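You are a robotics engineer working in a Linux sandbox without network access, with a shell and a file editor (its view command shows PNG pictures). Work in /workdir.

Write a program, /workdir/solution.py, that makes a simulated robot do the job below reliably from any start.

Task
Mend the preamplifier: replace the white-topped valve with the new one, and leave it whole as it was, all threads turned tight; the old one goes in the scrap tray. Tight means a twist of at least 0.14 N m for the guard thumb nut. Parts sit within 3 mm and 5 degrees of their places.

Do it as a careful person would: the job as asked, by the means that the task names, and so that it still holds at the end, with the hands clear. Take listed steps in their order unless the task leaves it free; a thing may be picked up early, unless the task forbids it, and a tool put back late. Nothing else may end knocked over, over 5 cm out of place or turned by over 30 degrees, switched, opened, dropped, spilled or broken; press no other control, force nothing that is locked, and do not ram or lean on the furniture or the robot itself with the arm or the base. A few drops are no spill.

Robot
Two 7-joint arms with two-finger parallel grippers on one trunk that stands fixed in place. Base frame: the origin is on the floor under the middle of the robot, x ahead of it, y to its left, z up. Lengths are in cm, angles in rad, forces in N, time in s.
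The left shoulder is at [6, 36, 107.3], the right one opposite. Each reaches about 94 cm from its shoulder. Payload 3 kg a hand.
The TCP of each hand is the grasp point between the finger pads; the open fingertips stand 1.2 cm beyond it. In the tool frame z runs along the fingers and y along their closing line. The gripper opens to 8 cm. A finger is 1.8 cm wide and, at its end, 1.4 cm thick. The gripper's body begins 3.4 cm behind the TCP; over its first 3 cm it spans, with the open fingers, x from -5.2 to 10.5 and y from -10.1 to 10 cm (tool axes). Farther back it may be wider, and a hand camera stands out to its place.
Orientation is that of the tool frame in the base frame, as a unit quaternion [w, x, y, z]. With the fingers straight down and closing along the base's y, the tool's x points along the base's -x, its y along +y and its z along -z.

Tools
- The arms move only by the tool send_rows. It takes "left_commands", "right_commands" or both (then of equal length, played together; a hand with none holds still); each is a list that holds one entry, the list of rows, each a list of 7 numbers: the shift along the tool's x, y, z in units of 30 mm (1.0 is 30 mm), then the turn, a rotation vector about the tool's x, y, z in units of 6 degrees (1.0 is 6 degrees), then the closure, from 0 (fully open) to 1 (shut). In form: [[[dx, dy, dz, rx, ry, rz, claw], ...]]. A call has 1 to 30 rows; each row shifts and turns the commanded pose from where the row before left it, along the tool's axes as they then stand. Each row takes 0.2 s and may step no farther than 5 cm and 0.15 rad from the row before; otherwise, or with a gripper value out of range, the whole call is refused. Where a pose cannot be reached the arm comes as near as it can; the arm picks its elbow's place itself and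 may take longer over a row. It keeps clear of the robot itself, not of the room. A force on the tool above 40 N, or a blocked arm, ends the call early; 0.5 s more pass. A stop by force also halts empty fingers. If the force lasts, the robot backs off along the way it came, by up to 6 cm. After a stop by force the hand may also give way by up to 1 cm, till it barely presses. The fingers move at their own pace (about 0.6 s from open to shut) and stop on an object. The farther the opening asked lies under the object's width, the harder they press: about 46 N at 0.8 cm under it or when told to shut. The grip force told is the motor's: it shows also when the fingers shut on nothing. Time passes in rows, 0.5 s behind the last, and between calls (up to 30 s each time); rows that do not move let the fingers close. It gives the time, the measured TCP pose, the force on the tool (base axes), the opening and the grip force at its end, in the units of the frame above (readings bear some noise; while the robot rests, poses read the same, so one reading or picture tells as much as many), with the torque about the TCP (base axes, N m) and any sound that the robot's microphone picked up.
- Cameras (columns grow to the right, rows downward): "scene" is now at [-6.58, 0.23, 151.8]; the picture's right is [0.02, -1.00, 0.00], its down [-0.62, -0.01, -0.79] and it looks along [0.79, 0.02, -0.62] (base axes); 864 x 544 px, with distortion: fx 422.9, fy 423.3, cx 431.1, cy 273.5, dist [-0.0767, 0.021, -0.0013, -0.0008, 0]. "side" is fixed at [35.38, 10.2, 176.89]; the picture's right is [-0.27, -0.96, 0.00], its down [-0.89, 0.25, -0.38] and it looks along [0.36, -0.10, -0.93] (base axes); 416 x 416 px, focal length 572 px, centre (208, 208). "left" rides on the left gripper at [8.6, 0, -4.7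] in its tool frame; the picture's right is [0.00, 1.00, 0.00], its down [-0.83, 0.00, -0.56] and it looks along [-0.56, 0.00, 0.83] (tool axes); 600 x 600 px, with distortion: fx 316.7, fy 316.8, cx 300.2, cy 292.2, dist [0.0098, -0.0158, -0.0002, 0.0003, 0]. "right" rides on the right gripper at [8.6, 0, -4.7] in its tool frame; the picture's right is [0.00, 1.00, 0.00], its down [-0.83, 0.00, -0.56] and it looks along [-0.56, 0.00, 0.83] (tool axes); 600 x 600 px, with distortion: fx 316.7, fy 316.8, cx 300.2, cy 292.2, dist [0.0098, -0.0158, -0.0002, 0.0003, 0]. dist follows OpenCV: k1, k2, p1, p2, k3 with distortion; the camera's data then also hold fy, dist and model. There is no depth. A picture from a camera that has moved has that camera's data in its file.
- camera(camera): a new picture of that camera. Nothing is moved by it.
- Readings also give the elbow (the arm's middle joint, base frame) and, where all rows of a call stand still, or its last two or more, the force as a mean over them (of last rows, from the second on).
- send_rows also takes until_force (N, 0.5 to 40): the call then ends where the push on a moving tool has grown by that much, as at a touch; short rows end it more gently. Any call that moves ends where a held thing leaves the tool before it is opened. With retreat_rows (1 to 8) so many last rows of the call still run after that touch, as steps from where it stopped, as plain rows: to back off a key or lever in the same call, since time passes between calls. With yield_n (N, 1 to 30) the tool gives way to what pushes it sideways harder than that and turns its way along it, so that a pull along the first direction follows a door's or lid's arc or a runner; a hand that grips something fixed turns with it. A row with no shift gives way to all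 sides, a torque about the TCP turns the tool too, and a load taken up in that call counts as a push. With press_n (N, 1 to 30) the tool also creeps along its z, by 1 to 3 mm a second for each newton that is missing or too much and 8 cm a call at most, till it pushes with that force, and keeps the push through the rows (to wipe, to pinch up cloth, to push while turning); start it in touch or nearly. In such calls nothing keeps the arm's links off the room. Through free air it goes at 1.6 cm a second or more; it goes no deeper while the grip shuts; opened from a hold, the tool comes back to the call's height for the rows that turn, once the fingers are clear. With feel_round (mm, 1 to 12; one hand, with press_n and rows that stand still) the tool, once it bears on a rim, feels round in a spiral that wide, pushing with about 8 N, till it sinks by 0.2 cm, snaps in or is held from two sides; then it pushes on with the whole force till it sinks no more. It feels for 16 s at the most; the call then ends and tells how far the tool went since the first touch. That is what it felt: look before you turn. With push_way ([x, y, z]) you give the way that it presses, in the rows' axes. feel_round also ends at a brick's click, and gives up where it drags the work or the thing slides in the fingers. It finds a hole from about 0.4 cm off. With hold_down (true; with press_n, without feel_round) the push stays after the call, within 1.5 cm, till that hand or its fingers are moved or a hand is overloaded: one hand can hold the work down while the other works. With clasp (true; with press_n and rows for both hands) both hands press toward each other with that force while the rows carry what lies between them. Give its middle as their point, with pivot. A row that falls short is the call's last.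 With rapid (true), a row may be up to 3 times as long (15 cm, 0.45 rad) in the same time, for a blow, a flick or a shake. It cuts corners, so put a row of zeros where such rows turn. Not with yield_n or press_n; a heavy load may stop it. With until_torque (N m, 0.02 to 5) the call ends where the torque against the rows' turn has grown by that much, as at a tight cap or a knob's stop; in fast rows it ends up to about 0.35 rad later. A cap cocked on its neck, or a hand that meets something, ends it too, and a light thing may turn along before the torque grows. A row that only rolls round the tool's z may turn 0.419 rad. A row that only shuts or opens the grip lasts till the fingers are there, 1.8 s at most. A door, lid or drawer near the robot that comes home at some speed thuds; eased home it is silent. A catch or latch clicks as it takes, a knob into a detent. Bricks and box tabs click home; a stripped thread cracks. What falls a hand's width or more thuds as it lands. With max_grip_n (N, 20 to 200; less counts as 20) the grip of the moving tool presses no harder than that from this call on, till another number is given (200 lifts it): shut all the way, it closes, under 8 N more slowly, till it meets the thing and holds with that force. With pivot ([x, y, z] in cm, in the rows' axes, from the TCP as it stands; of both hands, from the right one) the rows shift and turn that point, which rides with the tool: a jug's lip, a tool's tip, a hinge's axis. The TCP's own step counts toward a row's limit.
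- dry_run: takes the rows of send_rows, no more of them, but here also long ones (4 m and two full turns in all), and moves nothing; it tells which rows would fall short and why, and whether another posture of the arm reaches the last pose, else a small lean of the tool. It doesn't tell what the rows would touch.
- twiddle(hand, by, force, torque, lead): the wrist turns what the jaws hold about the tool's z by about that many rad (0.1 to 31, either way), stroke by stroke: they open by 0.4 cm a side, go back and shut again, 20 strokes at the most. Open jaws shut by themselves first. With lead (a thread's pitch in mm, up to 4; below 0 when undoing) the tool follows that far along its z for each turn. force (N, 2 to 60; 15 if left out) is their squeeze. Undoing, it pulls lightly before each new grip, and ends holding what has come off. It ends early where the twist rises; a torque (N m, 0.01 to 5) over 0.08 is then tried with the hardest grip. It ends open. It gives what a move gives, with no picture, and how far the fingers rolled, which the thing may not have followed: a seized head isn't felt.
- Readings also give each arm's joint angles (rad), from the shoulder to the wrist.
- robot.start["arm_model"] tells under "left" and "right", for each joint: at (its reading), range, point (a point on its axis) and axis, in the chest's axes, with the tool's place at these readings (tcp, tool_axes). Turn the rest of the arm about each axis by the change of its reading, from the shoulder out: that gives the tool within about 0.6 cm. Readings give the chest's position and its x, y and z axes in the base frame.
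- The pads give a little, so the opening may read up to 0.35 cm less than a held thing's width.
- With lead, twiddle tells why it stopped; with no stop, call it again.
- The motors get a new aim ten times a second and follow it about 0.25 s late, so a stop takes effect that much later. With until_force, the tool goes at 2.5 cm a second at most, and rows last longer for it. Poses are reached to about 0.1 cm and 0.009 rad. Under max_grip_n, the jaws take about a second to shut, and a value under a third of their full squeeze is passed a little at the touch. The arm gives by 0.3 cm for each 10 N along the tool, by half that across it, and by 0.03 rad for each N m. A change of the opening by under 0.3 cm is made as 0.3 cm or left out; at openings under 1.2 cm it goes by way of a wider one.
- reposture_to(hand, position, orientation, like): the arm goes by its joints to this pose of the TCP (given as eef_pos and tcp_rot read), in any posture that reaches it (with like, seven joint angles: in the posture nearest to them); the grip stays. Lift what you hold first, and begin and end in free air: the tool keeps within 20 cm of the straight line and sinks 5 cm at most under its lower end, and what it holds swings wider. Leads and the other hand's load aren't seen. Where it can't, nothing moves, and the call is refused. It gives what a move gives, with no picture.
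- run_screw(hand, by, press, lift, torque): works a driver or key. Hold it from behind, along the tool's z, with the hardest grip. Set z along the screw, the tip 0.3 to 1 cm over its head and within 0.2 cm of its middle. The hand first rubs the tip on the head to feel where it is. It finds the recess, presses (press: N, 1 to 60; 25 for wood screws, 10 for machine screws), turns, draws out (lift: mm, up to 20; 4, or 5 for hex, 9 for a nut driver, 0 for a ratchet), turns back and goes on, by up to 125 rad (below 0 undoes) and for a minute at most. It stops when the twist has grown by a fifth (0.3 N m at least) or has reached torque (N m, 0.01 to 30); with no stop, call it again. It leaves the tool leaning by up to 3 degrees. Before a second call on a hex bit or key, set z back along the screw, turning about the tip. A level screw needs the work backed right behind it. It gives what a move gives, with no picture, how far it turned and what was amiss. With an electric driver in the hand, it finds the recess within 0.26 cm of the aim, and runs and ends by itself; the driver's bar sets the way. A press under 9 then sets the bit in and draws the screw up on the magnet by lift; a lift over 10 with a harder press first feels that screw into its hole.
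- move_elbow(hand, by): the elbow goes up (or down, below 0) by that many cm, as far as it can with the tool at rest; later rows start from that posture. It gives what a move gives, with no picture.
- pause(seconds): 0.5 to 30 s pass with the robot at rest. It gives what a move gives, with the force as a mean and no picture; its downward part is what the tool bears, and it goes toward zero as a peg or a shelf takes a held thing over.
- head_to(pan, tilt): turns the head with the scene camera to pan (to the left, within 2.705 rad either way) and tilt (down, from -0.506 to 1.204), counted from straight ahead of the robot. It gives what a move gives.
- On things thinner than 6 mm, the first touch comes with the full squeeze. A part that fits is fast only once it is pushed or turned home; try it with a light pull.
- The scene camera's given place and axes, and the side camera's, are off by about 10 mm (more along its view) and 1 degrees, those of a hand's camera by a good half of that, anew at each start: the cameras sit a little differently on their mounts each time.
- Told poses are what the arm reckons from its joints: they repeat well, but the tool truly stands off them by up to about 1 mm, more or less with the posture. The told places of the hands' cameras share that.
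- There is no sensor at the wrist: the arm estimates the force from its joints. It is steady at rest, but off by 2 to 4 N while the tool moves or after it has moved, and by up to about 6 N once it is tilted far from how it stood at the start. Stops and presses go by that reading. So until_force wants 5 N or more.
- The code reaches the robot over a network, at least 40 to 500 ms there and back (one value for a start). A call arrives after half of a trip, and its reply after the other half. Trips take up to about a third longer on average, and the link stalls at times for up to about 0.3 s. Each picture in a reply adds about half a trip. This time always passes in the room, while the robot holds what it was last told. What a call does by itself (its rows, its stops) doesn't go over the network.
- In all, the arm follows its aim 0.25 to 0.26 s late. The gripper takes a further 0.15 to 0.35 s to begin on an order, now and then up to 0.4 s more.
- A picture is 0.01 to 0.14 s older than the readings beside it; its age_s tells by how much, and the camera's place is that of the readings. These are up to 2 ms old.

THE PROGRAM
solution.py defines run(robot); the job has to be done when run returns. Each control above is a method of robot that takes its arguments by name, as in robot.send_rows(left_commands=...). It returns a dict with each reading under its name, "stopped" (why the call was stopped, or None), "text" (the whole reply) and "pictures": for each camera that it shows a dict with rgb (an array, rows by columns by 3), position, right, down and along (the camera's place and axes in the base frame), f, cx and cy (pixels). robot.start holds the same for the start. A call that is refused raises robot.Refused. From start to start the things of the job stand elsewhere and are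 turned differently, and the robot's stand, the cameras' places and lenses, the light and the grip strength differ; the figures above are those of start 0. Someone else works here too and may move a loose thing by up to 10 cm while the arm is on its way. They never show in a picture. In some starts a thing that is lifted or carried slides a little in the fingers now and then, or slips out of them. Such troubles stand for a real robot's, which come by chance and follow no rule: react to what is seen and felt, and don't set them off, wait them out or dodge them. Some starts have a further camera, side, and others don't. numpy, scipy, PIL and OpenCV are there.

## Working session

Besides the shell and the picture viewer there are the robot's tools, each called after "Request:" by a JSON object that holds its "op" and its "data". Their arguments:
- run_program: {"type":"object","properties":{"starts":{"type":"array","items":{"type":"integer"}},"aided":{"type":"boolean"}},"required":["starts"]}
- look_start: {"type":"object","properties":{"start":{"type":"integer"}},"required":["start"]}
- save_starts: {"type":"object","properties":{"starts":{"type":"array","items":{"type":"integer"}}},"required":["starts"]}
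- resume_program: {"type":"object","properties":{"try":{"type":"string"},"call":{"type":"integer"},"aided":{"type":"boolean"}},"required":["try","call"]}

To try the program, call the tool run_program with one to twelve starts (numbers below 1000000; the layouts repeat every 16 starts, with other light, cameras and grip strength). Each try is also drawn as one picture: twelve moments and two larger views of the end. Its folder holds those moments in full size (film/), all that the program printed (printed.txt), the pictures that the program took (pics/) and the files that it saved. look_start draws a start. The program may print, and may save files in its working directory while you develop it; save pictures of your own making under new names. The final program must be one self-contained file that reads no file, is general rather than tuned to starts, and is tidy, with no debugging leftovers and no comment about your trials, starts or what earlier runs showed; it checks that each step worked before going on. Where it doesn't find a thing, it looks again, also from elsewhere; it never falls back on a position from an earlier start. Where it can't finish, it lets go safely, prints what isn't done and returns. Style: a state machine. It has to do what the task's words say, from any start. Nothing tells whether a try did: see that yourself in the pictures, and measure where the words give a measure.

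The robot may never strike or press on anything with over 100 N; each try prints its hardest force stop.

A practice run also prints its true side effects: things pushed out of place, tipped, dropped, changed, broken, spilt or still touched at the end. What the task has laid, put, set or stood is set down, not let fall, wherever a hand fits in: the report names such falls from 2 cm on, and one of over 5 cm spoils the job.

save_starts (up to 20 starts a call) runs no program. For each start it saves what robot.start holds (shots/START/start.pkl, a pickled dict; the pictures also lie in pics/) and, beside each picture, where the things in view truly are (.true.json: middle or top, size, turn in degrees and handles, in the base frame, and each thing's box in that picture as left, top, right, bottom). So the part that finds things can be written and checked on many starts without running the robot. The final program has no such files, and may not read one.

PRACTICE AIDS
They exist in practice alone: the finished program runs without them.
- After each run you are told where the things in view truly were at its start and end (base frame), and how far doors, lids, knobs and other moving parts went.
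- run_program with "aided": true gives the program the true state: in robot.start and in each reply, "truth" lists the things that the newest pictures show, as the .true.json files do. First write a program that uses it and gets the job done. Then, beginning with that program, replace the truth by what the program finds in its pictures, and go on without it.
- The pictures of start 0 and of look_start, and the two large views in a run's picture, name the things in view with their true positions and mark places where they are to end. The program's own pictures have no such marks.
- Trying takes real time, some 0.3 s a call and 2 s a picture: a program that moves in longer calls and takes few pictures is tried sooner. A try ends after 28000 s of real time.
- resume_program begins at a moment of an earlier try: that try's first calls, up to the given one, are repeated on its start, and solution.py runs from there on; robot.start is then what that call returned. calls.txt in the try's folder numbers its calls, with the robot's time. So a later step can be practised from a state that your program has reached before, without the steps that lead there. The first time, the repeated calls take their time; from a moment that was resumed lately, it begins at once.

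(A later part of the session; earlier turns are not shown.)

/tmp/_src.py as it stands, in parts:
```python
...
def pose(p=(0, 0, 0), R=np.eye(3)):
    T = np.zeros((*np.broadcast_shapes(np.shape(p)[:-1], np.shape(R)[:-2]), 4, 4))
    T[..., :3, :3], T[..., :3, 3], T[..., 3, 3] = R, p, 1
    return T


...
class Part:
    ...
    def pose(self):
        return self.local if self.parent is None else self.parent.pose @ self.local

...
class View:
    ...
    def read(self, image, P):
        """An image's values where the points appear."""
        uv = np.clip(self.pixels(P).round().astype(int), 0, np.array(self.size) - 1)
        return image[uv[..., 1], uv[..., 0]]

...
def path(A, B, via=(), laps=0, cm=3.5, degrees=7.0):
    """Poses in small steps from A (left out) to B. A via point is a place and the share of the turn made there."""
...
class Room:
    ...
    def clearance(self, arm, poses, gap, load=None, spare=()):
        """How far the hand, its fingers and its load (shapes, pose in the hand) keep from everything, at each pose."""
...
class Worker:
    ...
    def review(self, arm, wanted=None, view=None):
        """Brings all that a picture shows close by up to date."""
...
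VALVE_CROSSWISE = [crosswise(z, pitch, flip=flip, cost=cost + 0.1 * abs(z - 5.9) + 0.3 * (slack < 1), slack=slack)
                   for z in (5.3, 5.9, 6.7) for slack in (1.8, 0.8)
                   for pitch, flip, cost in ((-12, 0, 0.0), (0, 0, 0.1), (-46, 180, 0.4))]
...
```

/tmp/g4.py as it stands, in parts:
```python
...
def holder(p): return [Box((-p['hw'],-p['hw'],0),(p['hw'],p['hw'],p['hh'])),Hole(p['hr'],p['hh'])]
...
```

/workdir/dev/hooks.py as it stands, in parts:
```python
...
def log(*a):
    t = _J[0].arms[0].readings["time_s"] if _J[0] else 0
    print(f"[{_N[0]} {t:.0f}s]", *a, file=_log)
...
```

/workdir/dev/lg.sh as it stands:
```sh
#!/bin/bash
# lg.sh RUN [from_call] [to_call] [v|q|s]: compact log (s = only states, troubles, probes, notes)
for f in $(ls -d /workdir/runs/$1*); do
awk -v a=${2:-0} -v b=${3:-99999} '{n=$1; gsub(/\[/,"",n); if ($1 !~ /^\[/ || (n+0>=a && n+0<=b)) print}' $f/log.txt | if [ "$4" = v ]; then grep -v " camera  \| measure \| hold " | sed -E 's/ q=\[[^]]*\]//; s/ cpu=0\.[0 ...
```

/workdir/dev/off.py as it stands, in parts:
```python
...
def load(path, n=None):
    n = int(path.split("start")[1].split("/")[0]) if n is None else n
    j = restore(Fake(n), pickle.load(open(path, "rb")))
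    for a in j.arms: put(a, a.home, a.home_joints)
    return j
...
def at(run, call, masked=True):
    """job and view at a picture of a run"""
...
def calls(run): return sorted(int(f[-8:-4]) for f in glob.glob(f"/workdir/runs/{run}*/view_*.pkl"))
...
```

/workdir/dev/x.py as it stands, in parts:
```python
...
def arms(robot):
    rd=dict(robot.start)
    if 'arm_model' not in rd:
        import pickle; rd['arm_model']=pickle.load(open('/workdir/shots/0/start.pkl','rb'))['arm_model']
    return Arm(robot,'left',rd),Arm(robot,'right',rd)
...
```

Request:
{"op": "run_program", "data": {"starts": [150,151,152,153,154,155,156,157,158,159,160,161]}}

```text
start 150: the program ran to its end; ended at 1335 s after 319 calls; force stops 0; side effects: none; picture: runs/053_start150/film.png
truly, at the start (base frame, cm): guard plate middle [71.1, 10.0, 93.9], turned -90.0 degrees; valve middle [71.9, 20.4, 81.5], turned 56.0 degrees; valve shield middle [71.1, 10.0, 88.8], turned -90.0 degrees; guard thumb nut middle [71.1, 15.6, 95.1], turned -90.0 degrees; guard thumb nut middle [71.1, 4.4, 95.1], turned -90.0 degrees; white-topped valve middle [71.1, 10.0, 88.7], turned -90.0 degrees; scrap tray top [83.6, -18.6, 80.4], turned -100.0 degrees; pencil middle [92.3, -18.4, 88.9], turned -29.0 degrees; scrap tray middle [83.6, -18.6, 81.2], turned -100.0 degrees; pen middle [92.6, -21.5, 87.5], turned 29.0 degrees; pen middle [94.9, -22.8, 87.5], turned 91.0 degrees; marker pen middle [95.3, -18.3, 87.1], turned 17.0 degrees; valve holder middle [73.1, 26.3, 81.0], turned -122.0 degrees; pencil middle [97.8, -21.6, 88.9], turned 150.0 degrees; pen middle [97.5, -18.6, 87.5], turned -152.0 degrees; pen pot middle [95.0, -20.0, 84.9], turned -90.0 degrees
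truly, at the end (base frame, cm): guard plate middle [70.6, 9.9, 93.9], turned -87.0 degrees; valve middle [70.6, 9.9, 88.7], turned -86.0 degrees; valve shield middle [70.6, 9.9, 88.8], turned -88.0 degrees; guard thumb nut middle [70.3, 15.5, 95.1], turned 121.0 degrees; guard thumb nut middle [70.9, 4.3, 95.1], turned -73.0 degrees; white-topped valve middle [83.1, -18.6, 81.9], turned 139.0 degrees; scrap tray top [83.6, -18.6, 80.4], turned -100.0 degrees
truly, parts that move: top sideboard drawer slides from 0 (shut) to 308 (open) mm: 0 at the start, 0 to 0 on the way, 0 at the end; left sideboard door turns from 0 (shut) to 108 (open) degrees: 0 at the start, 0 to 0 on the way, 0 at the end
The preamplifier is mended.

start 151: the program ran to its end; ended at 1327 s after 345 calls; force stops 0; side effects: none; picture: runs/053_start151/film.png
truly, at the start (base frame, cm): guard plate middle [66.1, 10.0, 93.9], turned -90.0 degrees; valve middle [65.5, -6.8, 81.5], turned -91.0 degrees; valve shield middle [66.1, 10.0, 88.8], turned -90.0 degrees; guard thumb nut middle [66.1, 15.6, 95.1], turned -90.0 degrees; guard thumb nut middle [66.1, 4.4, 95.1], turned -90.0 degrees; white-topped valve middle [66.1, 10.0, 88.7], turned -90.0 degrees; scrap tray top [74.4, -22.3, 80.4], turned -106.0 degrees; valve holder middle [63.6, 23.4, 81.0], turned -77.0 degrees; valve preamplifier middle [67.3, 10.0, 87.7], turned -90.0 degrees; scrap tray middle [74.4, -22.3, 81.2], turned -106.0 degrees; preamplifier leaflet middle [85.7, 7.8, 93.3], turned -88.0 degrees; pencil middle [87.3, -18.4, 88.9], turned -29.0 degrees; pen middle [87.6, -21.5, 87.5], turned 29.0 degrees; fern middle [83.0, 48.0, 91.9], turned -90.0 degrees
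truly, at the end (base frame, cm): guard plate middle [66.0, 10.1, 93.9], turned -90.0 degrees; valve middle [65.9, 10.0, 88.7], turned -91.0 degrees; valve shield middle [65.9, 10.0, 88.8], turned -85.0 degrees; guard thumb nut middle [65.9, 15.6, 95.1], turned -69.0 degrees; guard thumb nut middle [65.9, 4.4, 95.1], turned -87.0 degrees; white-topped valve middle [74.3, -23.4, 81.9], turned 142.0 degrees; scrap tray top [74.4, -22.3, 80.4], turned -106.0 degrees; valve holder middle [63.6, 23.5, 81.0], turned -77.0 degrees
truly, parts that move: top sideboard drawer slides from 0 (shut) to 308 (open) mm: 0 at the start, 0 to 0 on the way, 0 at the end; left sideboard door turns from 0 (shut) to 108 (open) degrees: 0 at the start, 0 to 0 on the way, 0 at the end
Trying to put the guard plate back: the guard plate had to be laid down anew
Trying to tighten the thumb nuts: not where it was: the left nut
Trying to tighten the thumb nuts: the left nut had to be laid down anew
Trying to tighten the thumb nuts: the left arm was stopped: stopped in row 10 (left hand): the held thing left the tool; the commanded pose is now the measured one
The preamplifier is mended.

start 152: the program ran to its end; ended at 1257 s after 304 calls; force stops 0; side effects: none; picture: runs/053_start152/film.png
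truly, at the start (base frame, cm): guard plate middle [76.1, 15.0, 93.9], turned -90.0 degrees; valve middle [77.5, 40.3, 81.5], turned 158.0 degrees; valve shield middle [76.1, 15.0, 88.8], turned -90.0 degrees; guard thumb nut middle [76.1, 20.6, 95.1], turned -90.0 degrees; guard thumb nut middle [76.1, 9.4, 95.1], turned -90.0 degrees; white-topped valve middle [76.1, 15.0, 88.7], turned -90.0 degrees; scrap tray top [78.3, -19.1, 80.4], turned -95.0 degrees; valve holder middle [79.1, 29.3, 81.0], turned -108.0 degrees; valve preamplifier middle [77.3, 15.0, 87.7], turned -90.0 degrees; scrap tray middle [78.3, -19.1, 81.2], turned -95.0 degrees
truly, at the end (base frame, cm): guard plate middle [75.9, 14.9, 93.9], turned -90.0 degrees; valve middle [75.9, 15.0, 88.7], turned -88.0 degrees; valve shield middle [75.9, 15.0, 88.8], turned -90.0 degrees; guard thumb nut middle [75.9, 20.6, 95.1], turned 82.0 degrees; guard thumb nut middle [75.9, 9.4, 95.1], turned 71.0 degrees; white-topped valve middle [78.2, -18.7, 81.9], turned 178.0 degrees; scrap tray top [78.3, -19.1, 80.4], turned -95.0 degrees
truly, parts that move: top sideboard drawer slides from 0 (shut) to 308 (open) mm: 0 at the start, 0 to 0 on the way, 0 at the end; left sideboard door turns from 0 (shut) to 108 (open) degrees: 0 at the start, 0 to 0 on the way, 0 at the end
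The preamplifier is mended.

start 153: the program ran to its end; ended at 1332 s after 311 calls; force stops 0; side effects: none; picture: runs/053_start153/film.png
truly, at the start (base frame, cm): guard plate middle [71.1, 0.0, 93.9], turned -90.0 degrees; valve middle [72.3, 26.4, 81.5], turned 35.0 degrees; valve shield middle [71.1, 0.0, 88.8], turned -90.0 degrees; guard thumb nut middle [71.1, 5.6, 95.1], turned -90.0 degrees; guard thumb nut middle [71.1, -5.6, 95.1], turned -90.0 degrees; white-topped valve middle [71.1, 0.0, 88.7], turned -90.0 degrees; scrap tray top [72.6, -24.3, 80.4], turned -127.0 degrees; valve holder middle [73.6, 13.5, 81.0], turned -111.0 degrees; valve preamplifier middle [72.3, 0.0, 87.7], turned -90.0 degrees; scrap tray middle [72.6, -24.3, 81.2], turned -127.0 degrees
truly, at the end (base frame, cm): guard plate middle [71.0, 0.0, 93.9], turned -90.0 degrees; valve middle [70.9, 0.0, 88.7], turned -89.0 degrees; valve shield middle [70.9, 0.0, 88.8], turned -90.0 degrees; guard thumb nut middle [70.9, 5.6, 95.1], turned 102.0 degrees; guard thumb nut middle [70.9, -5.6, 95.1], turned -162.0 degrees; white-topped valve middle [72.4, -24.2, 81.9], turned -34.0 degrees; scrap tray top [72.6, -24.3, 80.4], turned -127.0 degrees
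truly, parts that move: top sideboard drawer slides from 0 (shut) to 308 (open) mm: 0 at the start, 0 to 0 on the way, 0 at the end; left sideboard door turns from 0 (shut) to 108 (open) degrees: 0 at the start, 0 to 0 on the way, 0 at the end
The preamplifier is mended.

start 154: the program ran to its end; ended at 1277 s after 308 calls; force stops 0; side effects: none; picture: runs/053_start154/film.png
truly, at the start (base frame, cm): guard plate middle [71.1, 10.0, 93.9], turned -90.0 degrees; valve middle [67.6, 26.2, 81.5], turned -55.0 degrees; valve shield middle [71.1, 10.0, 88.8], turned -90.0 degrees; guard thumb nut middle [71.1, 15.6, 95.1], turned -90.0 degrees; guard thumb nut middle [71.1, 4.4, 95.1], turned -90.0 degrees; white-topped valve middle [71.1, 10.0, 88.7], turned -90.0 degrees; scrap tray top [79.2, -18.2, 80.4], turned -88.0 degrees; valve holder middle [72.7, 25.1, 81.0], turned -57.0 degrees; pencil middle [92.3, -18.4, 88.9], turned -29.0 degrees; scrap tray middle [79.2, -18.2, 81.2], turned -88.0 degrees; valve preamplifier middle [72.3, 10.0, 87.7], turned -90.0 degrees; pen middle [92.6, -21.5, 87.5], turned 29.0 degrees
truly, at the end (base frame, cm): guard plate middle [71.0, 10.1, 93.9], turned -90.0 degrees; valve middle [70.9, 10.0, 88.7], turned -89.0 degrees; valve shield middle [70.9, 10.0, 88.8], turned -92.0 degrees; guard thumb nut middle [70.9, 15.6, 95.1], turned 121.0 degrees; guard thumb nut middle [70.9, 4.4, 95.1], turned -71.0 degrees; white-topped valve middle [79.4, -17.6, 81.9], turned -176.0 degrees; scrap tray top [79.2, -18.2, 80.4], turned -88.0 degrees
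truly, parts that move: top sideboard drawer slides from 0 (shut) to 308 (open) mm: 0 at the start, 0 to 0 on the way, 0 at the end; left sideboard door turns from 0 (shut) to 108 (open) degrees: 0 at the start, 0 to 0 on the way, 0 at the end
The preamplifier is mended.

start 155: the program ran to its end; ended at 1292 s after 313 calls; force stops 0; side effects: none; picture: runs/053_start155/film.png
truly, at the start (base frame, cm): guard plate middle [61.1, 15.0, 93.9], turned -90.0 degrees; valve middle [57.0, 34.7, 81.5], turned -49.0 degrees; valve shield middle [61.1, 15.0, 88.8], turned -90.0 degrees; guard thumb nut middle [61.1, 20.6, 95.1], turned -90.0 degrees; guard thumb nut middle [61.1, 9.4, 95.1], turned -90.0 degrees; white-topped valve middle [61.1, 15.0, 88.7], turned -90.0 degrees; scrap tray top [64.0, -20.1, 80.4], turned -67.0 degrees; pencil middle [82.3, -13.4, 88.9], turned -29.0 degrees; pen middle [82.6, -16.5, 87.5], turned 29.0 degrees; pen middle [84.9, -17.8, 87.5], turned 91.0 degrees; pencil middle [87.8, -16.6, 88.9], turned 150.0 degrees; marker pen middle [85.3, -13.3, 87.1], turned 17.0 degrees; pen middle [87.5, -13.6, 87.5], turned -152.0 degrees; scrap tray middle [64.0, -20.1, 81.2], turned -67.0 degrees; pen pot middle [85.0, -15.0, 84.9], turned -90.0 degrees; preamplifier leaflet middle [80.2, 15.2, 93.3], turned -91.0 degrees
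truly, at the end (base frame, cm): guard plate middle [60.7, 15.1, 93.9], turned -90.0 degrees; valve middle [60.7, 15.0, 88.7], turned -89.0 degrees; valve shield middle [60.7, 15.0, 88.8], turned -92.0 degrees; guard thumb nut middle [60.7, 20.6, 95.1], turned 84.0 degrees; guard thumb nut middle [60.7, 9.4, 95.1], turned 88.0 degrees; white-topped valve middle [64.1, -20.7, 81.9], turned -159.0 degrees; scrap tray top [64.0, -20.1, 80.4], turned -67.0 degrees; valve holder middle [66.0, 31.7, 81.0], turned -103.0 degrees; valve preamplifier middle [61.9, 15.0, 87.7], turned -90.0 degrees; scrap tray middle [64.0, -20.1, 81.2], turned -67.0 degrees
truly, parts that move: top sideboard drawer slides from 0 (shut) to 308 (open) mm: 0 at the start, 0 to 0 on the way, 0 at the end; left sideboard door turns from 0 (shut) to 108 (open) degrees: 0 at the start, 0 to 0 on the way, 0 at the end
Trying to undo the thumb nuts: the left arm was stopped: stopped in row 6 (left hand): the held thing left the tool; the commanded pose is now the measured one
The preamplifier is mended.

start 156: the program ran to its end; ended at 1211 s after 290 calls; force stops 0; side effects: none; picture: runs/053_start156/film.png
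truly, at the start (base frame, cm): guard plate middle [76.1, 10.0, 93.9], turned -90.0 degrees; valve middle [74.8, 32.5, 81.5], turned -104.0 degrees; valve shield middle [76.1, 10.0, 88.8], turned -90.0 degrees; guard thumb nut middle [76.1, 15.6, 95.1], turned -90.0 degrees; guard thumb nut middle [76.1, 4.4, 95.1], turned -90.0 degrees; white-topped valve middle [76.1, 10.0, 88.7], turned -90.0 degrees; scrap tray top [75.9, -13.8, 80.4], turned -89.0 degrees; scrap tray middle [75.9, -13.8, 81.2], turned -89.0 degrees; valve holder middle [77.4, 23.7, 81.0], turned -104.0 degrees; pencil middle [97.3, -18.4, 88.9], turned -29.0 degrees
truly, at the end (base frame, cm): guard plate middle [75.9, 10.0, 93.9], turned -90.0 degrees; valve middle [75.9, 10.0, 88.7], turned -85.0 degrees; valve shield middle [75.9, 10.0, 88.8], turned -91.0 degrees; guard thumb nut middle [75.9, 15.6, 95.1], turned 104.0 degrees; guard thumb nut middle [75.9, 4.4, 95.1], turned 38.0 degrees; white-topped valve middle [75.8, -14.1, 81.9], turned -177.0 degrees; scrap tray top [75.9, -13.8, 80.4], turned -89.0 degrees
truly, parts that move: top sideboard drawer slides from 0 (shut) to 308 (open) mm: 0 at the start, 0 to 0 on the way, 0 at the end; left sideboard door turns from 0 (shut) to 108 (open) degrees: 0 at the start, 0 to 0 on the way, 0 at the end
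The preamplifier is mended.

start 157: the program ran to its end; ended at 1248 s after 287 calls; force stops 0; side effects: none; picture: runs/053_start157/film.png
truly, at the start (base frame, cm): guard plate middle [71.1, 15.0, 93.9], turned -90.0 degrees; valve middle [69.2, 39.5, 81.5], turned 82.0 degrees; valve shield middle [71.1, 15.0, 88.8], turned -90.0 degrees; guard thumb nut middle [71.1, 20.6, 95.1], turned -90.0 degrees; guard thumb nut middle [71.1, 9.4, 95.1], turned -90.0 degrees; white-topped valve middle [71.1, 15.0, 88.7], turned -90.0 degrees; scrap tray top [73.6, -19.8, 80.4], turned -57.0 degrees; scrap tray middle [73.6, -19.8, 81.2], turned -57.0 degrees
truly, at the end (base frame, cm): guard plate middle [71.0, 15.0, 93.9], turned -89.0 degrees; valve middle [70.9, 15.0, 88.7], turned -89.0 degrees; valve shield middle [70.9, 15.0, 88.8], turned -90.0 degrees; guard thumb nut middle [70.9, 20.6, 95.1], turned 107.0 degrees; guard thumb nut middle [71.0, 9.4, 95.1], turned -104.0 degrees; white-topped valve middle [74.0, -19.6, 81.9], turned -145.0 degrees; scrap tray top [73.6, -19.8, 80.4], turned -57.0 degrees
truly, parts that move: top sideboard drawer slides from 0 (shut) to 308 (open) mm: 0 at the start, 0 to 0 on the way, 0 at the end; left sideboard door turns from 0 (shut) to 108 (open) degrees: 0 at the start, 0 to 0 on the way, 0 at the end
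The preamplifier is mended.

start 158: the program ran to its end; ended at 1249 s after 297 calls; force stops 0; side effects: none; picture: runs/053_start158/film.png
truly, at the start (base frame, cm): guard plate middle [71.1, 5.0, 93.9], turned -90.0 degrees; valve middle [66.9, 29.1, 81.5], turned -103.0 degrees; valve shield middle [71.1, 5.0, 88.8], turned -90.0 degrees; guard thumb nut middle [71.1, 10.6, 95.1], turned -90.0 degrees; guard thumb nut middle [71.1, -0.6, 95.1], turned -90.0 degrees; white-topped valve middle [71.1, 5.0, 88.7], turned -90.0 degrees; scrap tray top [70.6, -17.0, 80.4], turned -94.0 degrees; scrap tray middle [70.6, -17.0, 81.2], turned -94.0 degrees; valve holder middle [71.5, 19.1, 81.0], turned -114.0 degrees; fern middle [88.0, 43.0, 91.9], turned -90.0 degrees
truly, at the end (base frame, cm): guard plate middle [71.0, 5.1, 93.9], turned -89.0 degrees; valve middle [70.9, 5.0, 88.7], turned -88.0 degrees; valve shield middle [70.9, 5.0, 88.8], turned -88.0 degrees; guard thumb nut middle [70.9, 10.6, 95.1], turned 62.0 degrees; guard thumb nut middle [70.9, -0.6, 95.1], turned 25.0 degrees; white-topped valve middle [70.5, -15.7, 81.9], turned 178.0 degrees; scrap tray top [70.6, -16.9, 80.4], turned -94.0 degrees
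truly, parts that move: top sideboard drawer slides from 0 (shut) to 308 (open) mm: 0 at the start, 0 to 0 on the way, 0 at the end; left sideboard door turns from 0 (shut) to 108 (open) degrees: 0 at the start, 0 to 0 on the way, 0 at the end
The preamplifier is mended.

start 159: the program ran to its end; ended at 1351 s after 306 calls; force stops 0; side effects: none; picture: runs/053_start159/film.png
truly, at the start (base frame, cm): guard plate middle [76.1, 5.0, 93.9], turned -90.0 degrees; valve middle [83.9, 19.6, 81.5], turned -57.0 degrees; valve shield middle [76.1, 5.0, 88.8], turned -90.0 degrees; guard thumb nut middle [76.1, 10.6, 95.1], turned -90.0 degrees; guard thumb nut middle [76.1, -0.6, 95.1], turned -90.0 degrees; white-topped valve middle [76.1, 5.0, 88.7], turned -90.0 degrees; scrap tray top [75.3, -17.0, 80.4], turned -91.0 degrees
truly, at the end (base frame, cm): guard plate middle [75.9, 5.0, 93.9], turned -90.0 degrees; valve middle [75.9, 5.0, 88.7], turned -88.0 degrees; valve shield middle [75.9, 5.0, 88.8], turned -91.0 degrees; guard thumb nut middle [75.9, 10.6, 95.1], turned 83.0 degrees; guard thumb nut middle [75.9, -0.6, 95.1], turned 146.0 degrees; white-topped valve middle [75.0, -16.6, 81.9], turned 176.0 degrees; scrap tray top [75.3, -17.0, 80.4], turned -91.0 degrees
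truly, parts that move: top sideboard drawer slides from 0 (shut) to 308 (open) mm: 0 at the start, 0 to 0 on the way, 0 at the end; left sideboard door turns from 0 (shut) to 108 (open) degrees: 0 at the start, 0 to 0 on the way, 0 at the end
The preamplifier is mended.

start 160: the program ran to its end; ended at 1258 s after 293 calls; force stops 0; side effects: none; picture: runs/053_start160/film.png
truly, at the start (base frame, cm): guard plate middle [76.1, 5.0, 93.9], turned -90.0 degrees; valve middle [73.6, 22.3, 81.5], turned 145.0 degrees; valve shield middle [76.1, 5.0, 88.8], turned -90.0 degrees; guard thumb nut middle [76.1, 10.6, 95.1], turned -90.0 degrees; guard thumb nut middle [76.1, -0.6, 95.1], turned -90.0 degrees; white-topped valve middle [76.1, 5.0, 88.7], turned -90.0 degrees; scrap tray top [77.2, -16.3, 80.4], turned -98.0 degrees; scrap tray middle [77.2, -16.3, 81.2], turned -98.0 degrees; valve holder middle [78.5, 18.8, 81.0], turned -70.0 degrees
truly, at the end (base frame, cm): guard plate middle [76.0, 4.9, 93.9], turned -89.0 degrees; valve middle [75.9, 4.9, 88.7], turned -88.0 degrees; valve shield middle [75.9, 4.9, 88.8], turned -90.0 degrees; guard thumb nut middle [75.9, 10.5, 95.1], turned -22.0 degrees; guard thumb nut middle [76.0, -0.7, 95.1], turned 149.0 degrees; white-topped valve middle [75.9, -15.9, 81.9], turned 170.0 degrees; scrap tray top [77.2, -16.3, 80.4], turned -98.0 degrees
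truly, parts that move: top sideboard drawer slides from 0 (shut) to 308 (open) mm: 0 at the start, 0 to 0 on the way, 0 at the end; left sideboard door turns from 0 (shut) to 108 (open) degrees: 0 at the start, 0 to 0 on the way, 0 at the end
The preamplifier is mended.

start 161: the program ran to its end; ended at 1294 s after 347 calls; force stops 0; side effects: none; picture: runs/053_start161/film.png
truly, at the start (base frame, cm): guard plate middle [66.1, 20.0, 93.9], turned -90.0 degrees; valve middle [69.1, 39.4, 81.5], turned 94.0 degrees; valve shield middle [66.1, 20.0, 88.8], turned -90.0 degrees; guard thumb nut middle [66.1, 25.6, 95.1], turned -90.0 degrees; guard thumb nut middle [66.1, 14.4, 95.1], turned -90.0 degrees; white-topped valve middle [66.1, 20.0, 88.7], turned -90.0 degrees; scrap tray top [69.1, -13.7, 80.4], turned -62.0 degrees; pencil middle [87.3, -8.4, 88.9], turned -29.0 degrees; pen middle [87.6, -11.5, 87.5], turned 29.0 degrees; scrap tray middle [69.1, -13.7, 81.2], turned -62.0 degrees; valve holder middle [69.3, 33.8, 81.0], turned -123.0 degrees; valve preamplifier middle [67.3, 20.0, 87.7], turned -90.0 degrees; pen middle [89.9, -12.8, 87.5], turned 91.0 degrees; pencil middle [92.8, -11.6, 88.9], turned 150.0 degrees; marker pen middle [90.3, -8.3, 87.1], turned 17.0 degrees; pen middle [92.5, -8.6, 87.5], turned -152.0 degrees
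truly, at the end (base frame, cm): guard plate middle [66.0, 20.0, 93.9], turned -90.0 degrees; valve middle [65.9, 20.0, 88.7], turned -88.0 degrees; valve shield middle [65.9, 20.0, 88.8], turned -91.0 degrees; guard thumb nut middle [65.9, 25.6, 95.1], turned 82.0 degrees; guard thumb nut middle [65.9, 14.4, 95.1], turned 60.0 degrees; white-topped valve middle [68.8, -13.5, 81.9], turned -154.0 degrees; scrap tray top [69.1, -13.7, 80.4], turned -62.0 degrees; valve holder middle [69.3, 33.8, 81.0], turned -123.0 degrees; valve preamplifier middle [67.1, 20.0, 87.7], turned -90.0 degrees
truly, parts that move: top sideboard drawer slides from 0 (shut) to 308 (open) mm: 0 at the start, 0 to 0 on the way, 0 at the end; left sideboard door turns from 0 (shut) to 108 (open) degrees: 0 at the start, 0 to 0 on the way, 0 at the end
Trying to stand the new valve in the holder: the left hand met something on its way
Trying to stand the new valve in the holder: the left hand met something on its way
Trying to stand the new valve in the holder: the left hand met something on its way
Trying to stand the new valve in the holder: the left hand met something on its way
Trying to stand the new valve in the holder: the left hand met something on its way
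The preamplifier is mended.
```

```bash
cd /workdir; ls runs/053_start156 | grep -v "view_\|state_"; ./dev/lg.sh 053_start156 0 999 | awk '/STATE FIT_VALVE/,/STATE FIT_SHIELD/' | cut -c1-170;  W=230 ./dev/lg.sh 053_start161 34 100 v | head -70
```

```text
calls.txt
film
film.png
log.txt
pics
printed.txt
solution.py
[163 688s] STATE FIT_VALVE
[170 698s] measure preamplifier sup=0.64 d=[ 0.09 -0.15 0. ] 
[170 698s] measure holder sup=0.58 d=[-0.05 0.01 0. ] 
[170 698s] measure shield sup=0.60 d=[0.19 0.26 0. ] 
[170 698s] measure guard plate sup=0.81 d=[-0.02 0.11 -0. ] 
[170 698s] measure left nut sup=0.78 d=[-0.03 0.12 0. ] 
[170 698s] measure right nut sup=0.80 d=[-0.03 0.13 0. ] 
[170 698s] measure new valve sup=0.49 d=[-0.02 0.01 0. ] 
[170 698s] stripe? cam yaw -0 None
[172 702s] measure holder sup=0.54 d=[-0.01 0.03 -0. ] 
[172 702s] measure shield sup=0.69 d=[-0.06 -0.05 0. ] 
[172 702s] measure guard plate sup=0.86 d=[-0. -0.01 0. ] 
[172 702s] measure left nut sup=0.89 d=[0. 0.01 0. ] 
[172 702s] measure new valve sup=0.55 d=[-0. 0.05 0. ] 
[172 702s] stripe? cam yaw 75 None
[174 708s] measure holder sup=0.51 d=[-0.08 0. -0. ] 
[174 708s] measure guard plate sup=0.59 d=[ 0.03 0.01 -0. ] 
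[174 708s] measure new valve sup=0.51 d=[ 0.01 -0.03 0. ] 
[174 708s] stripe? cam yaw -75 None
[176 711s] measure preamplifier sup=0.68 d=[-0.11 0.1 -0. ] 
[176 711s] measure holder sup=0.56 d=[0.05 0.03 0. ] 
[176 711s] measure guard plate sup=0.60 d=[-0.07 0. 0. ] 
[176 711s] measure left nut sup=0.63 d=[-0.04 -0.01 0. ] 
[176 711s] measure new valve sup=0.73 d=[-0.14 -0.08 0. ] 
[176 711s] stripe? cam yaw -135 -160.3 facing 0.91
[178 713s] measure preamplifier sup=0.60 d=[-0.03 -0.04 -0. ] 
[178 713s] measure holder sup=0.51 d=[-0.01 0.07 0. ] 
[178 713s] measure guard plate sup=0.72 d=[ 0.02 -0. -0. ] 
[178 713s] measure left nut sup=0.85 d=[0. 0.01 0. ] 
[178 713s] measure new valve sup=0.60 d=[-0.01 0. 0. ] 
[178 713s] stripe? cam yaw -160 -158.8 facing 1.00
[178 713s] stripe True 
[178 713s] choose new valve ('left', array([0. , 0. , 6.1]), array([ 0., 0., -1.]))
[181 717s] measure holder sup=0.65 d=[ 0.07 -0.13 0. ] 
[181 717s] measure new valve sup=0.62 d=[0.12 0.13 0. ] 
[184 721s] measure new valve sup=0.59 d=[0. 0.03 0. ] 
[189 727s] hold new valve sup=0.57 move=[0. 0. 0.] belief 
[191 739s] hold new valve sup=0.60 move=[0. 0. 0.] belief 
[191 739s] measure preamplifier sup=0.57 d=[0.02 0.09 0. ] 
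[191 739s] measure holder sup=0.92 d=[-0.01 0.06 0. ] 
[191 739s] measure preamplifier sup=0.57 d=[-0. -0. 0.] 
[194 744s] sink new valve True off=[-0.03 -0. 0.13] yaw=0.23
[195 747s] NOTE heard: snap
[195 747s] let go new valve [76.04 9.94 84.52] [76.1 9.94 84.52]
[197 751s] STATE FIT_SHIELD
[34 52s] calibrated n=7 amp [66.12 20.1 79.99] -0.14 fix [-0.11 -0.11 0.32] [ 0.82 -0.29 0.23] 
[34 52s] calibrated n=7 amp [66.13 20.11 79.93] -0.14 fix [-0.13 -0.14 0.37] [ 0.83 -0.26 0.23] 
[34 52s] calibrated n=9 amp [66.1 20.09 79.93] 0.15 fix [-0.56 -0.57 0.43] [ 0.45 -0.05 -0.38] 
[34 52s] seek scrap tray True TRAY [ 69.26 -13.76 79.93] 
[34 52s] seek holder True HOLDER [69.29 33.97 79.93] 
[34 52s] seek new valve True VALVE [73.14 39.37 81.65] 
[34 52s] STATE STAND_VALVE
[34 52s] choose new valve ('left', array([-0.2 , 0. , 6.74]), array([ 0.98, 0. , -0.21]))
[35 61s] l rows 1 p=[ 47.96 36.04 118.23] yaw=-0.2 lean=0.3 F=[-0.7 -0.7 -0.3] Mz=0.01 gap=4.6 cpu=7.1
[36 66s] r rows 20 p=[ 48.07 -36.03 118.42] yaw=0.0 lean=0.3 F=[ 0.9 -1.3 1. ] Mz=0.14 gap=8.0
[37 67s] r reposture_to p=[ 48.05 -36.03 118.27] yaw=0.0 lean=0.4 F=[-0.8 -1.1 0.8] Mz=0.37 gap=8.0
[38 71s] l rows 15 p=[66.35 39.69 85.54] yaw=-2.3 lean=14.1 F=[-0.8 0.2 1. ] Mz=-0.01 gap=4.6
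[40 72s] l rows 2 p=[66.65 39.52 85.58] yaw=-1.5 lean=14.8 F=[0.8 1. 0.9] Mz=-0.06 gap=4.6
[41 74s] l rows 9 {'until_force': 6.0} p=[66.68 39.56 82.97] yaw=-1.5 lean=14.3 F=[-0.1 1.3 1.2] Mz=0.12 gap=4.58 stopped in row 7: TOUCH
[42 75s] l rows 7 {'until_force': 6.0} p=[66.68 39.55 82.95] yaw=-1.5 lean=14.5 F=[-0.8 1. 1.2] Mz=0.00 gap=4.58 stopped in row 3: TOUCH
[42 75s] TROUBLE STAND_VALVE: the left hand met something on its way
[43 77s] l rows 4 p=[66.62 39.47 85.56] yaw=-1.5 lean=14.5 F=[-0.1 1.6 -0.3] Mz=-0.06 gap=4.6
[44 79s] l rows 7 p=[53.25 41.67 99.87] yaw=-0.1 lean=10.0 F=[-0.1 0.2 0.5] Mz=0.02 gap=4.6
[46 81s] l rows 7 p=[ 48.1 36.01 118.33] yaw=0.2 lean=0.3 F=[ 0.1 0.4 -0.1] Mz=-0.09 gap=4.6
[47 84s] r rows 12 p=[53.61 -3.7 99.96] yaw=-0.4 lean=9.9 F=[-0.6 -1. 2.1] Mz=0.21 gap=8.0
[48 84s] STATE STAND_VALVE
[48 84s] choose new valve ('left', array([-0.2 , 0. , 6.74]), array([ 0.98, 0. , -0.21]))
[49 85s] l rows 1 p=[ 48.11 36.02 118.29] yaw=0.2 lean=0.3 F=[0.1 0.6 1.7] Mz=-0.09 gap=4.6
[50 88s] r rows 12 p=[ 47.88 -35.96 118.45] yaw=0.1 lean=0.1 F=[-0.4 -0.5 2.5] Mz=0.25 gap=8.0
[51 92s] l rows 15 p=[66.42 39.57 85.54] yaw=-2.4 lean=14.4 F=[-0.4 1.5 0.8] Mz=0.04 gap=4.6
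[53 93s] l rows 2 p=[66.74 39.46 85.68] yaw=-1.5 lean=14.4 F=[-0.3 1.6 1.5] Mz=-0.16 gap=4.6
[54 95s] l rows 9 {'until_force': 6.0} p=[66.64 39.58 82.89] yaw=-1.5 lean=14.4 F=[0.6 0.4 1.5] Mz=-0.02 gap=4.6 stopped in row 8: TOUCH
[55 97s] l rows 7 {'until_force': 6.0} p=[66.64 39.57 82.89] yaw=-1.5 lean=14.4 F=[0.6 1.1 1.2] Mz=0.04 gap=4.6 stopped in row 4: TOUCH
[55 97s] TROUBLE STAND_VALVE: the left hand met something on its way
[56 98s] l rows 4 p=[66.69 39.38 85.7 ] yaw=-1.3 lean=14.4 F=[-1.4 0.9 -0.4] Mz=-0.03 gap=4.6
[57 100s] l rows 8 p=[53.17 41.64 99.73] yaw=-0.0 lean=10.3 F=[0.3 0.3 0.3] Mz=0.03 gap=4.6
[59 102s] l rows 7 p=[ 48.05 36.07 118.33] yaw=-0.0 lean=0.1 F=[0.2 0.8 0.4] Mz=0.03 gap=4.6
[60 106s] r rows 12 p=[ 53.67 -3.67 100.01] yaw=-0.3 lean=10.0 F=[ 0.7 -3.6 0.9] Mz=0.32 gap=8.0
[61 106s] STATE STAND_VALVE
[61 106s] choose new valve ('left', array([-0.2 , 0. , 6.74]), array([ 0.98, 0. , -0.21]))
[62 107s] l rows 1 p=[ 48.05 36.06 118.32] yaw=-0.0 lean=0.3 F=[-1. 1.2 0.5] Mz=-0.06 gap=4.6
[63 110s] r rows 12 p=[ 47.94 -36.09 118.26] yaw=-0.0 lean=0.4 F=[1.7 0. 0.5] Mz=0.20 gap=8.0
[64 114s] l rows 15 p=[66.69 39.59 85.57] yaw=-2.9 lean=14.5 F=[-0.5 1. 0.7] Mz=-0.03 gap=4.6
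[66 115s] l rows 2 p=[66.58 39.58 85.61] yaw=-1.6 lean=14.5 F=[0.6 0.4 0.7] Mz=0.07 gap=4.6
[67 117s] l rows 9 {'until_force': 6.0} p=[66.64 39.52 82.92] yaw=-1.7 lean=14.5 F=[-0.2 0.2 2.6] Mz=-0.01 gap=4.61 stopped in row 8: TOUCH
[68 118s] l rows 7 {'until_force': 6.0} p=[66.63 39.5 82.9 ] yaw=-1.7 lean=14.8 F=[-0.3 0.6 0.9] Mz=0.16 gap=4.6 stopped in row 3: TOUCH
[68 118s] TROUBLE STAND_VALVE: the left hand met something on its way
[69 120s] l rows 4 p=[66.53 39.62 85.57] yaw=-1.1 lean=14.3 F=[-0.3 1.7 0. ] Mz=-0.24 gap=4.6
[70 122s] l rows 7 p=[53.24 41.69 99.82] yaw=-0.3 lean=10.4 F=[-0.6 0.6 -0.5] Mz=-0.01 gap=4.6
[72 124s] l rows 7 p=[ 48.06 36.02 118.33] yaw=-0.0 lean=0.1 F=[-0.5 0.4 1.1] Mz=-0.21 gap=4.6
[73 127s] r rows 12 p=[53.6 -3.7 99.97] yaw=-0.4 lean=9.7 F=[ 0. -1.1 1.5] Mz=0.36 gap=8.0
[74 127s] STATE STAND_VALVE
[74 127s] choose new valve ('left', array([-0.2 , 0. , 6.74]), array([ 0.98, 0. , -0.21]))
[75 128s] l rows 1 p=[ 48.06 36.02 118.33] yaw=-0.0 lean=0.3 F=[-0.8 0.2 1.4] Mz=0.05 gap=4.6
[76 131s] r rows 12 p=[ 48.01 -36.11 118.2 ] yaw=0.2 lean=0.4 F=[ 0.4 -0.9 1.3] Mz=0.07 gap=8.0
[77 135s] l rows 15 p=[66.45 39.67 85.53] yaw=-1.4 lean=14.4 F=[-0.3 0.7 0.7] Mz=0.07 gap=4.6
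[79 136s] l rows 2 p=[66.71 39.49 85.53] yaw=-1.4 lean=14.4 F=[-0.3 0.2 0.6] Mz=0.08 gap=4.6
[80 138s] l rows 9 {'until_force': 6.0} p=[66.68 39.47 82.93] yaw=-1.3 lean=14.5 F=[0.1 1.9 1.1] Mz=0.09 gap=4.58 stopped in row 7: TOUCH
[81 140s] l rows 7 {'until_force': 6.0} p=[66.68 39.47 82.92] yaw=-1.3 lean=14.5 F=[0.1 1.3 1.1] Mz=0.04 gap=4.6 stopped in row 3: TOUCH
[81 140s] TROUBLE STAND_VALVE: the left hand met something on its way
[82 141s] l rows 4 p=[66.71 39.45 85.54] yaw=-1.3 lean=14.5 F=[-0.2 0.6 0. ] Mz=-0.14 gap=4.6
[83 143s] l rows 7 p=[53.25 41.7 99.85] yaw=-0.3 lean=9.9 F=[-0.3 0.4 0.6] Mz=0.10 gap=4.6
[85 145s] l rows 7 p=[ 48.03 35.95 118.33] yaw=-0.0 lean=0.3 F=[-1. -0.3 -0.6] Mz=-0.02 gap=4.6
[86 148s] r rows 12 p=[ 53.59 -3.75 100.02] yaw=-0.6 lean=9.8 F=[ 1.5 -2.8 1.3] Mz=0.26 gap=8.0
[87 148s] STATE STAND_VALVE
[87 148s] choose new valve ('left', array([-0.2 , 0. , 6.74]), array([ 0.98, 0. , -0.21]))
[88 150s] l rows 1 p=[ 48.06 35.96 118.29] yaw=-0.0 lean=0.3 F=[-0.5 -0.7 -0.2] Mz=-0.05 gap=4.6
[89 153s] r rows 12 p=[ 48.11 -36.06 118.19] yaw=0.3 lean=0.2 F=[ 2.7 -2.4 1.9] Mz=0.24 gap=8.0
[90 156s] l rows 14 p=[66.33 39.63 85.5 ] yaw=-2.1 lean=14.3 F=[-1.2 1.4 0.9] Mz=-0.16 gap=4.6
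[92 157s] l rows 2 p=[66.64 39.44 85.59] yaw=-1.7 lean=14.7 F=[-0.9 1.7 1.3] Mz=-0.08 gap=4.6
[93 159s] l rows 9 {'until_force': 6.0} p=[66.63 39.55 82.91] yaw=-1.6 lean=14.3 F=[-0.9 2.4 2.1] Mz=0.09 gap=4.58 stopped in row 7: TOUCH
[94 161s] l rows 7 {'until_force': 6.0} p=[66.62 39.54 82.87] yaw=-1.6 lean=14.4 F=[-0.5 1.8 1.6] Mz=0.11 gap=4.6 stopped in row 3: TOUCH
[94 161s] TROUBLE STAND_VALVE: the left hand met something on its way
[95 162s] l rows 4 p=[66.71 39.48 85.6 ] yaw=-1.6 lean=14.4 F=[0.8 1.1 0.3] Mz=-0.04 gap=4.6
[96 164s] l rows 7 p=[53.11 41.54 99.91] yaw=0.1 lean=10.0 F=[-0.7 0.6 0.9] Mz=-0.13 gap=4.6
```

```bash
cd /workdir && grep -c "met something" runs/04[1-3]_*/log.txt runs/05[23]_*/log.txt | grep -v ":0"; cat > /tmp/h7.py <<'EOF'
exec(open("/workdir/dev/off.py").read())
import re
out=[]
for d in sorted(glob.glob("/workdir/runs/04[13]_*")+glob.glob("/workdir/runs/05[23]_*")):
    run=os.path.basename(d); L=open(d+"/log.txt").read().split("\n"); cs=calls(run)
    for i,l in enumerate(L):
        m=re.match(r"\[(\d+) .*choose (new valve|.* nut|guard plate|shield|old valve) \('",l)
        if not m: continue
        nxt=[c for c in cs if c>int(m[1])][:2]
        if len(nxt)<2 or any("TROUBLE" in x or "choose" in x for x in L[i+1:] if x.startswith("[") and int(x[1:].split()[0])<nxt[1] ): continue
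        try: dd=pickle.load(open(f"{d}/view_{nxt[1]:04d}.pkl","rb")); j=load(f"{d}/view_{nxt[1]:04d}.pkl")
        except Exception as e: continue
        j.arms[0].readings.update(dd["readings"]); arm=j.arms[dd["arm"]=="right"]
        part=[p for p in j.room.parts if p.name==m[2]][0]
        c=j.room.clearance(arm,arm.pose[None],arm.gap,spare=[part,*j.arms])[:,0]
        out.append((round(c.min(),2),c.round(2).tolist(),run,nxt[1],m[2],arm.gap))
for o in sorted(out)[:25]: print(o)
print(len(out))
j,arm,v=at("053_start161",39)
g=[g for g in VALVE_CROSSWISE if abs(g.pose[2,3]-6.74)<0.01 and g.slack>1 and g.pose[2,2]<0][0]
f=lambda g: j.room.clearance(arm,(j.new.pose@g.approach)[None],g.opening,spare=[j.new,*j.arms])[:,0]
print(f(g), j.new.pose[:3,3], j.holder.pose[:3,3]); j.review(arm,j.new,v); print(f(g), j.new.pose[:3,3], j.holder.pose[:3,3])
for g in VALVE_CROSSWISE: print(g.pose[2,3].round(2), g.slack, round(g.cost,2), f(g))
EOF
OMP_NUM_THREADS=1 timeout 550 python /tmp/h7.py;  W=230 ./dev/lg.sh 053_start161 100 135 v | head -40
```

```text
runs/053_start161/log.txt:5
(np.float64(-0.09), [1.48, -0.09], '052_start145', 42, 'new valve', 4.6)
(np.float64(0.05), [2.04, 0.05], '041_start105', 236, 'guard plate', 6.12)
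(np.float64(0.07), [1.53, 0.07], '041_start109', 226, 'guard plate', 6.17)
(np.float64(0.08), [0.89, 0.08], '043_start113', 219, 'guard plate', 6.12)
(np.float64(0.08), [1.21, 0.08], '053_start150', 40, 'new valve', 3.71)
(np.float64(0.1), [1.07, 0.1], '043_start116', 224, 'guard plate', 6.19)
(np.float64(0.1), [2.56, 0.1], '043_start114', 217, 'guard plate', 6.17)
(np.float64(0.11), [1.29, 0.11], '041_start107', 60, 'new valve', 4.43)
(np.float64(0.11), [1.4, 0.11], '043_start113', 42, 'new valve', 4.61)
(np.float64(0.11), [1.75, 0.11], '041_start107', 245, 'guard plate', 6.2)
(np.float64(0.12), [2.07, 0.12], '041_start100', 223, 'guard plate', 6.19)
(np.float64(0.13), [1.16, 0.13], '053_start156', 224, 'guard plate', 6.19)
(np.float64(0.13), [1.41, 0.13], '053_start161', 107, 'new valve', 4.6)
(np.float64(0.13), [1.98, 0.13], '043_start124', 218, 'guard plate', 6.19)
(np.float64(0.14), [1.35, 0.14], '043_start123', 58, 'new valve', 4.44)
(np.float64(0.14), [2.15, 0.14], '043_start122', 233, 'guard plate', 6.14)
(np.float64(0.14), [2.8, 0.14], '043_start121', 237, 'guard plate', 6.17)
(np.float64(0.15), [2.22, 0.15], '041_start106', 41, 'new valve', 4.7)
(np.float64(0.16), [0.66, 0.16], '041_start103', 209, 'guard plate', 6.18)
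(np.float64(0.16), [1.27, 0.16], '043_start120', 240, 'guard plate', 6.12)
(np.float64(0.16), [1.86, 0.16], '041_start111', 236, 'guard plate', 6.19)
(np.float64(0.16), [2.04, 0.16], '043_start112', 223, 'guard plate', 6.19)
(np.float64(0.16), [2.51, 0.16], '043_start115', 218, 'guard plate', 6.18)
(np.float64(0.17), [2.11, 0.17], '041_start108', 218, 'guard plate', 6.1)
(np.float64(0.17), [3.01, 0.17], '041_start101', 235, 'guard plate', 6.17)
529
[1.53 0.08] [73.14 39.37 81.65] [69.29 33.97 79.93]
[ 1.36 -0.02] [73.41 39.36 81.65] [69.34 33.86 79.93]
5.34 1.8 0.06 [ 1.33 -0.55]
5.3 1.8 0.16 [ 1.41 -0.55]
5.44 1.8 0.46 [ 1.31 -0.55]
5.34 0.8 0.36 [ 1.33 -0.58]
5.3 0.8 0.46 [ 1.41 -0.58]
5.44 0.8 0.76 [ 1.31 -0.58]
5.94 1.8 0.0 [ 1.34 -0.5 ]
5.9 1.8 0.1 [ 1.41 -0.46]
6.04 1.8 0.4 [ 1.29 -0.55]
5.94 0.8 0.3 [ 1.34 -0.19]
5.9 0.8 0.4 [ 1.41 -0.16]
6.04 0.8 0.7 [ 1.29 -0.31]
6.74 1.8 0.08 [ 1.36 -0.02]
6.7 1.8 0.18 [ 1.41 -0.01]
6.84 1.8 0.48 [ 1.25 -0.02]
6.74 0.8 0.38 [1.36 0.13]
6.7 0.8 0.48 [1.41 0.32]
6.84 0.8 0.78 [1.25 0.02]
[100 170s] STATE STAND_VALVE
[100 170s] choose new valve ('left', array([-0.2, 0. , 6.7]), array([1., 0., 0.]))
[101 171s] l rows 1 p=[ 48.13 36. 118.31] yaw=0.1 lean=0.2 F=[-0.5 -0.4 0.5] Mz=-0.18 gap=4.6
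[102 174s] r rows 13 p=[ 48.02 -36.06 118.21] yaw=-0.2 lean=0.1 F=[-0.5 0.6 1.3] Mz=0.33 gap=8.0
[103 178s] l rows 15 p=[66.3 39.7 85.41] yaw=-0.9 lean=2.0 F=[-1.1 0.8 1.2] Mz=-0.04 gap=4.6
[105 179s] l rows 2 p=[66.61 39.45 85.66] yaw=-0.8 lean=2.5 F=[-0.7 1.5 1.1] Mz=-0.03 gap=4.6
[106 181s] l rows 9 {'until_force': 6.0} p=[66.54 39.57 81.56] yaw=-0.2 lean=2.5 F=[-0.7 0.3 0.1] Mz=0.08 gap=4.6
[108 183s] l rows 3 {'until_force': 6.0} p=[66.53 39.48 81.5 ] yaw=-0.8 lean=2.5 F=[-0.7 0.8 0.4] Mz=0.07 gap=4.6
[109 184s] l rows 2 p=[66.57 39.46 81.66] yaw=-0.8 lean=2.1 F=[-0.5 0.6 -0.1] Mz=-0.06 gap=4.6
[110 185s] l rows 1 p=[66.56 39.47 81.65] yaw=-0.8 lean=2.1 F=[-0.4 0.6 0.1] Mz=-0.06 gap=2.68
[111 188s] l rows 10 p=[66.63 39.54 84.07] yaw=-0.8 lean=2.1 F=[-0.9 -1.4 -0.6] Mz=-0.14 gap=2.68
[112 189s] l rows 3 p=[66.52 39.49 85.63] yaw=-0.8 lean=2.1 F=[-0.5 0.2 0.3] Mz=-0.06 gap=2.68
[114 197s] l rows 29 p=[69.22 33.94 90.55] yaw=-13.0 lean=90.2 F=[-2.3 0.7 2.7] Mz=0.27 gap=2.68 cpu=1.2
[114 197s] vantage holder [-9.03 6.59 -1. ]
[115 199s] l rows 7 p=[60.08 40.62 89.67] yaw=-13.0 lean=90.2 F=[-1.4 1.4 3.9] Mz=0.04 gap=2.68
[117 201s] l rows 7 p=[69.25 34.21 90.54] yaw=-4.9 lean=90.1 F=[-1.1 0.9 3.8] Mz=0.17 gap=2.68
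[118 202s] l rows 2 p=[69.23 34.3 89.06] yaw=-58.0 lean=90.7 F=[-1.5 1.4 2.9] Mz=0.21 gap=2.68
[119 203s] l rows 2 p=[69.22 34.26 88.98] yaw=-140.1 lean=90.1 F=[-1.4 1.3 2.5] Mz=0.32 gap=2.68
[120 206s] l rows 13 {'until_force': 6.0} p=[69.19 34.26 87.2 ] yaw=-135.8 lean=90.1 F=[-1.7 1. 4.8] Mz=0.31 gap=2.68 stopped in row 12: TOUCH
[120 206s] sink new valve True off=[-0.06 0.02 -0.02] yaw=-0.33
[121 206s] let go new valve [69.27 34.02 80.51] [69.32 34. 80.53]
[122 207s] l rows 1 p=[69.19 34.27 87.2 ] yaw=-140.1 lean=90.1 F=[-1.8 1. 4.3] Mz=0.32 gap=4.58
[123 209s] l rows 6 p=[69.19 34.25 92.2 ] yaw=-140.1 lean=90.1 F=[-1.4 2.3 2.4] Mz=0.02 gap=4.58
[124 209s] STATE UNDO_NUTS
[124 209s] choose left nut ('left', array([0. , 0. , 1.6]), array([ 0., 0., -1.]))
[125 210s] l rows 1 p=[69.18 34.24 92.19] yaw=-140.1 lean=90.1 F=[-1.5 2.3 2.4] Mz=0.02 gap=3.88
[126 215s] l rows 21 p=[66.06 25.86 99.93] yaw=45.0 lean=0.2 F=[-1.6 0.1 0.9] Mz=0.04 gap=3.88
[128 216s] l rows 2 p=[66.11 25.65 99.94] yaw=45.2 lean=0.3 F=[-2. 0.1 1.1] Mz=0.00 gap=3.88
[129 219s] l rows 10 {'until_force': 6.0} p=[66.1 25.61 95.91] yaw=45.2 lean=0.5 F=[-1. -0.1 0.3] Mz=0.15 gap=3.88
[131 279s] l twiddle {'by': -12.5, 'force': 20, 'torque': 0.5, 'lead': -0.8} p=[66.09 25.63 96.01] yaw=41.9 lean=1.1 F=[-1.3 1.7 -0.6] Mz=0.07 gap=3.28 fingers rolled: -12.497 strokes: 5 STOPPED=None
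[132 339s] l twiddle {'by': -12.5, 'force': 20, 'torque': 0.5, 'lead': -0.8} p=[66.05 25.65 96.19] yaw=38.2 lean=1.4 F=[-1.7 1.1 1. ] Mz=-0.09 gap=3.16 fingers rolled: -12.497 strokes: 5 STOPPED=None
[133 398s] l twiddle {'by': -12.5, 'force': 20, 'torque': 0.5, 'lead': -0.8} p=[66.1 25.69 96.38] yaw=35.4 lean=1.5 F=[-1.5 -0.3 0.5] Mz=-0.06 gap=3.16 fingers rolled: -12.497 strokes: 5 STOPPED=None
[134 416s] l twiddle {'by': -12.5, 'force': 20, 'torque': 0.5, 'lead': -0.8} p=[66.07 25.73 96.94] yaw=95.5 lean=1.4 F=[-0.8 1.4 0. ] Mz=-0.20 gap=1.96 fingers rolled: -4.189 strokes: 2 stopped: it has come off its thread and is s
[135 417s] l rows 1 p=[66.07 25.73 96.93] yaw=95.5 lean=1.4 F=[-0.9 1.3 -0.1] Mz=-0.22 gap=1.94
```

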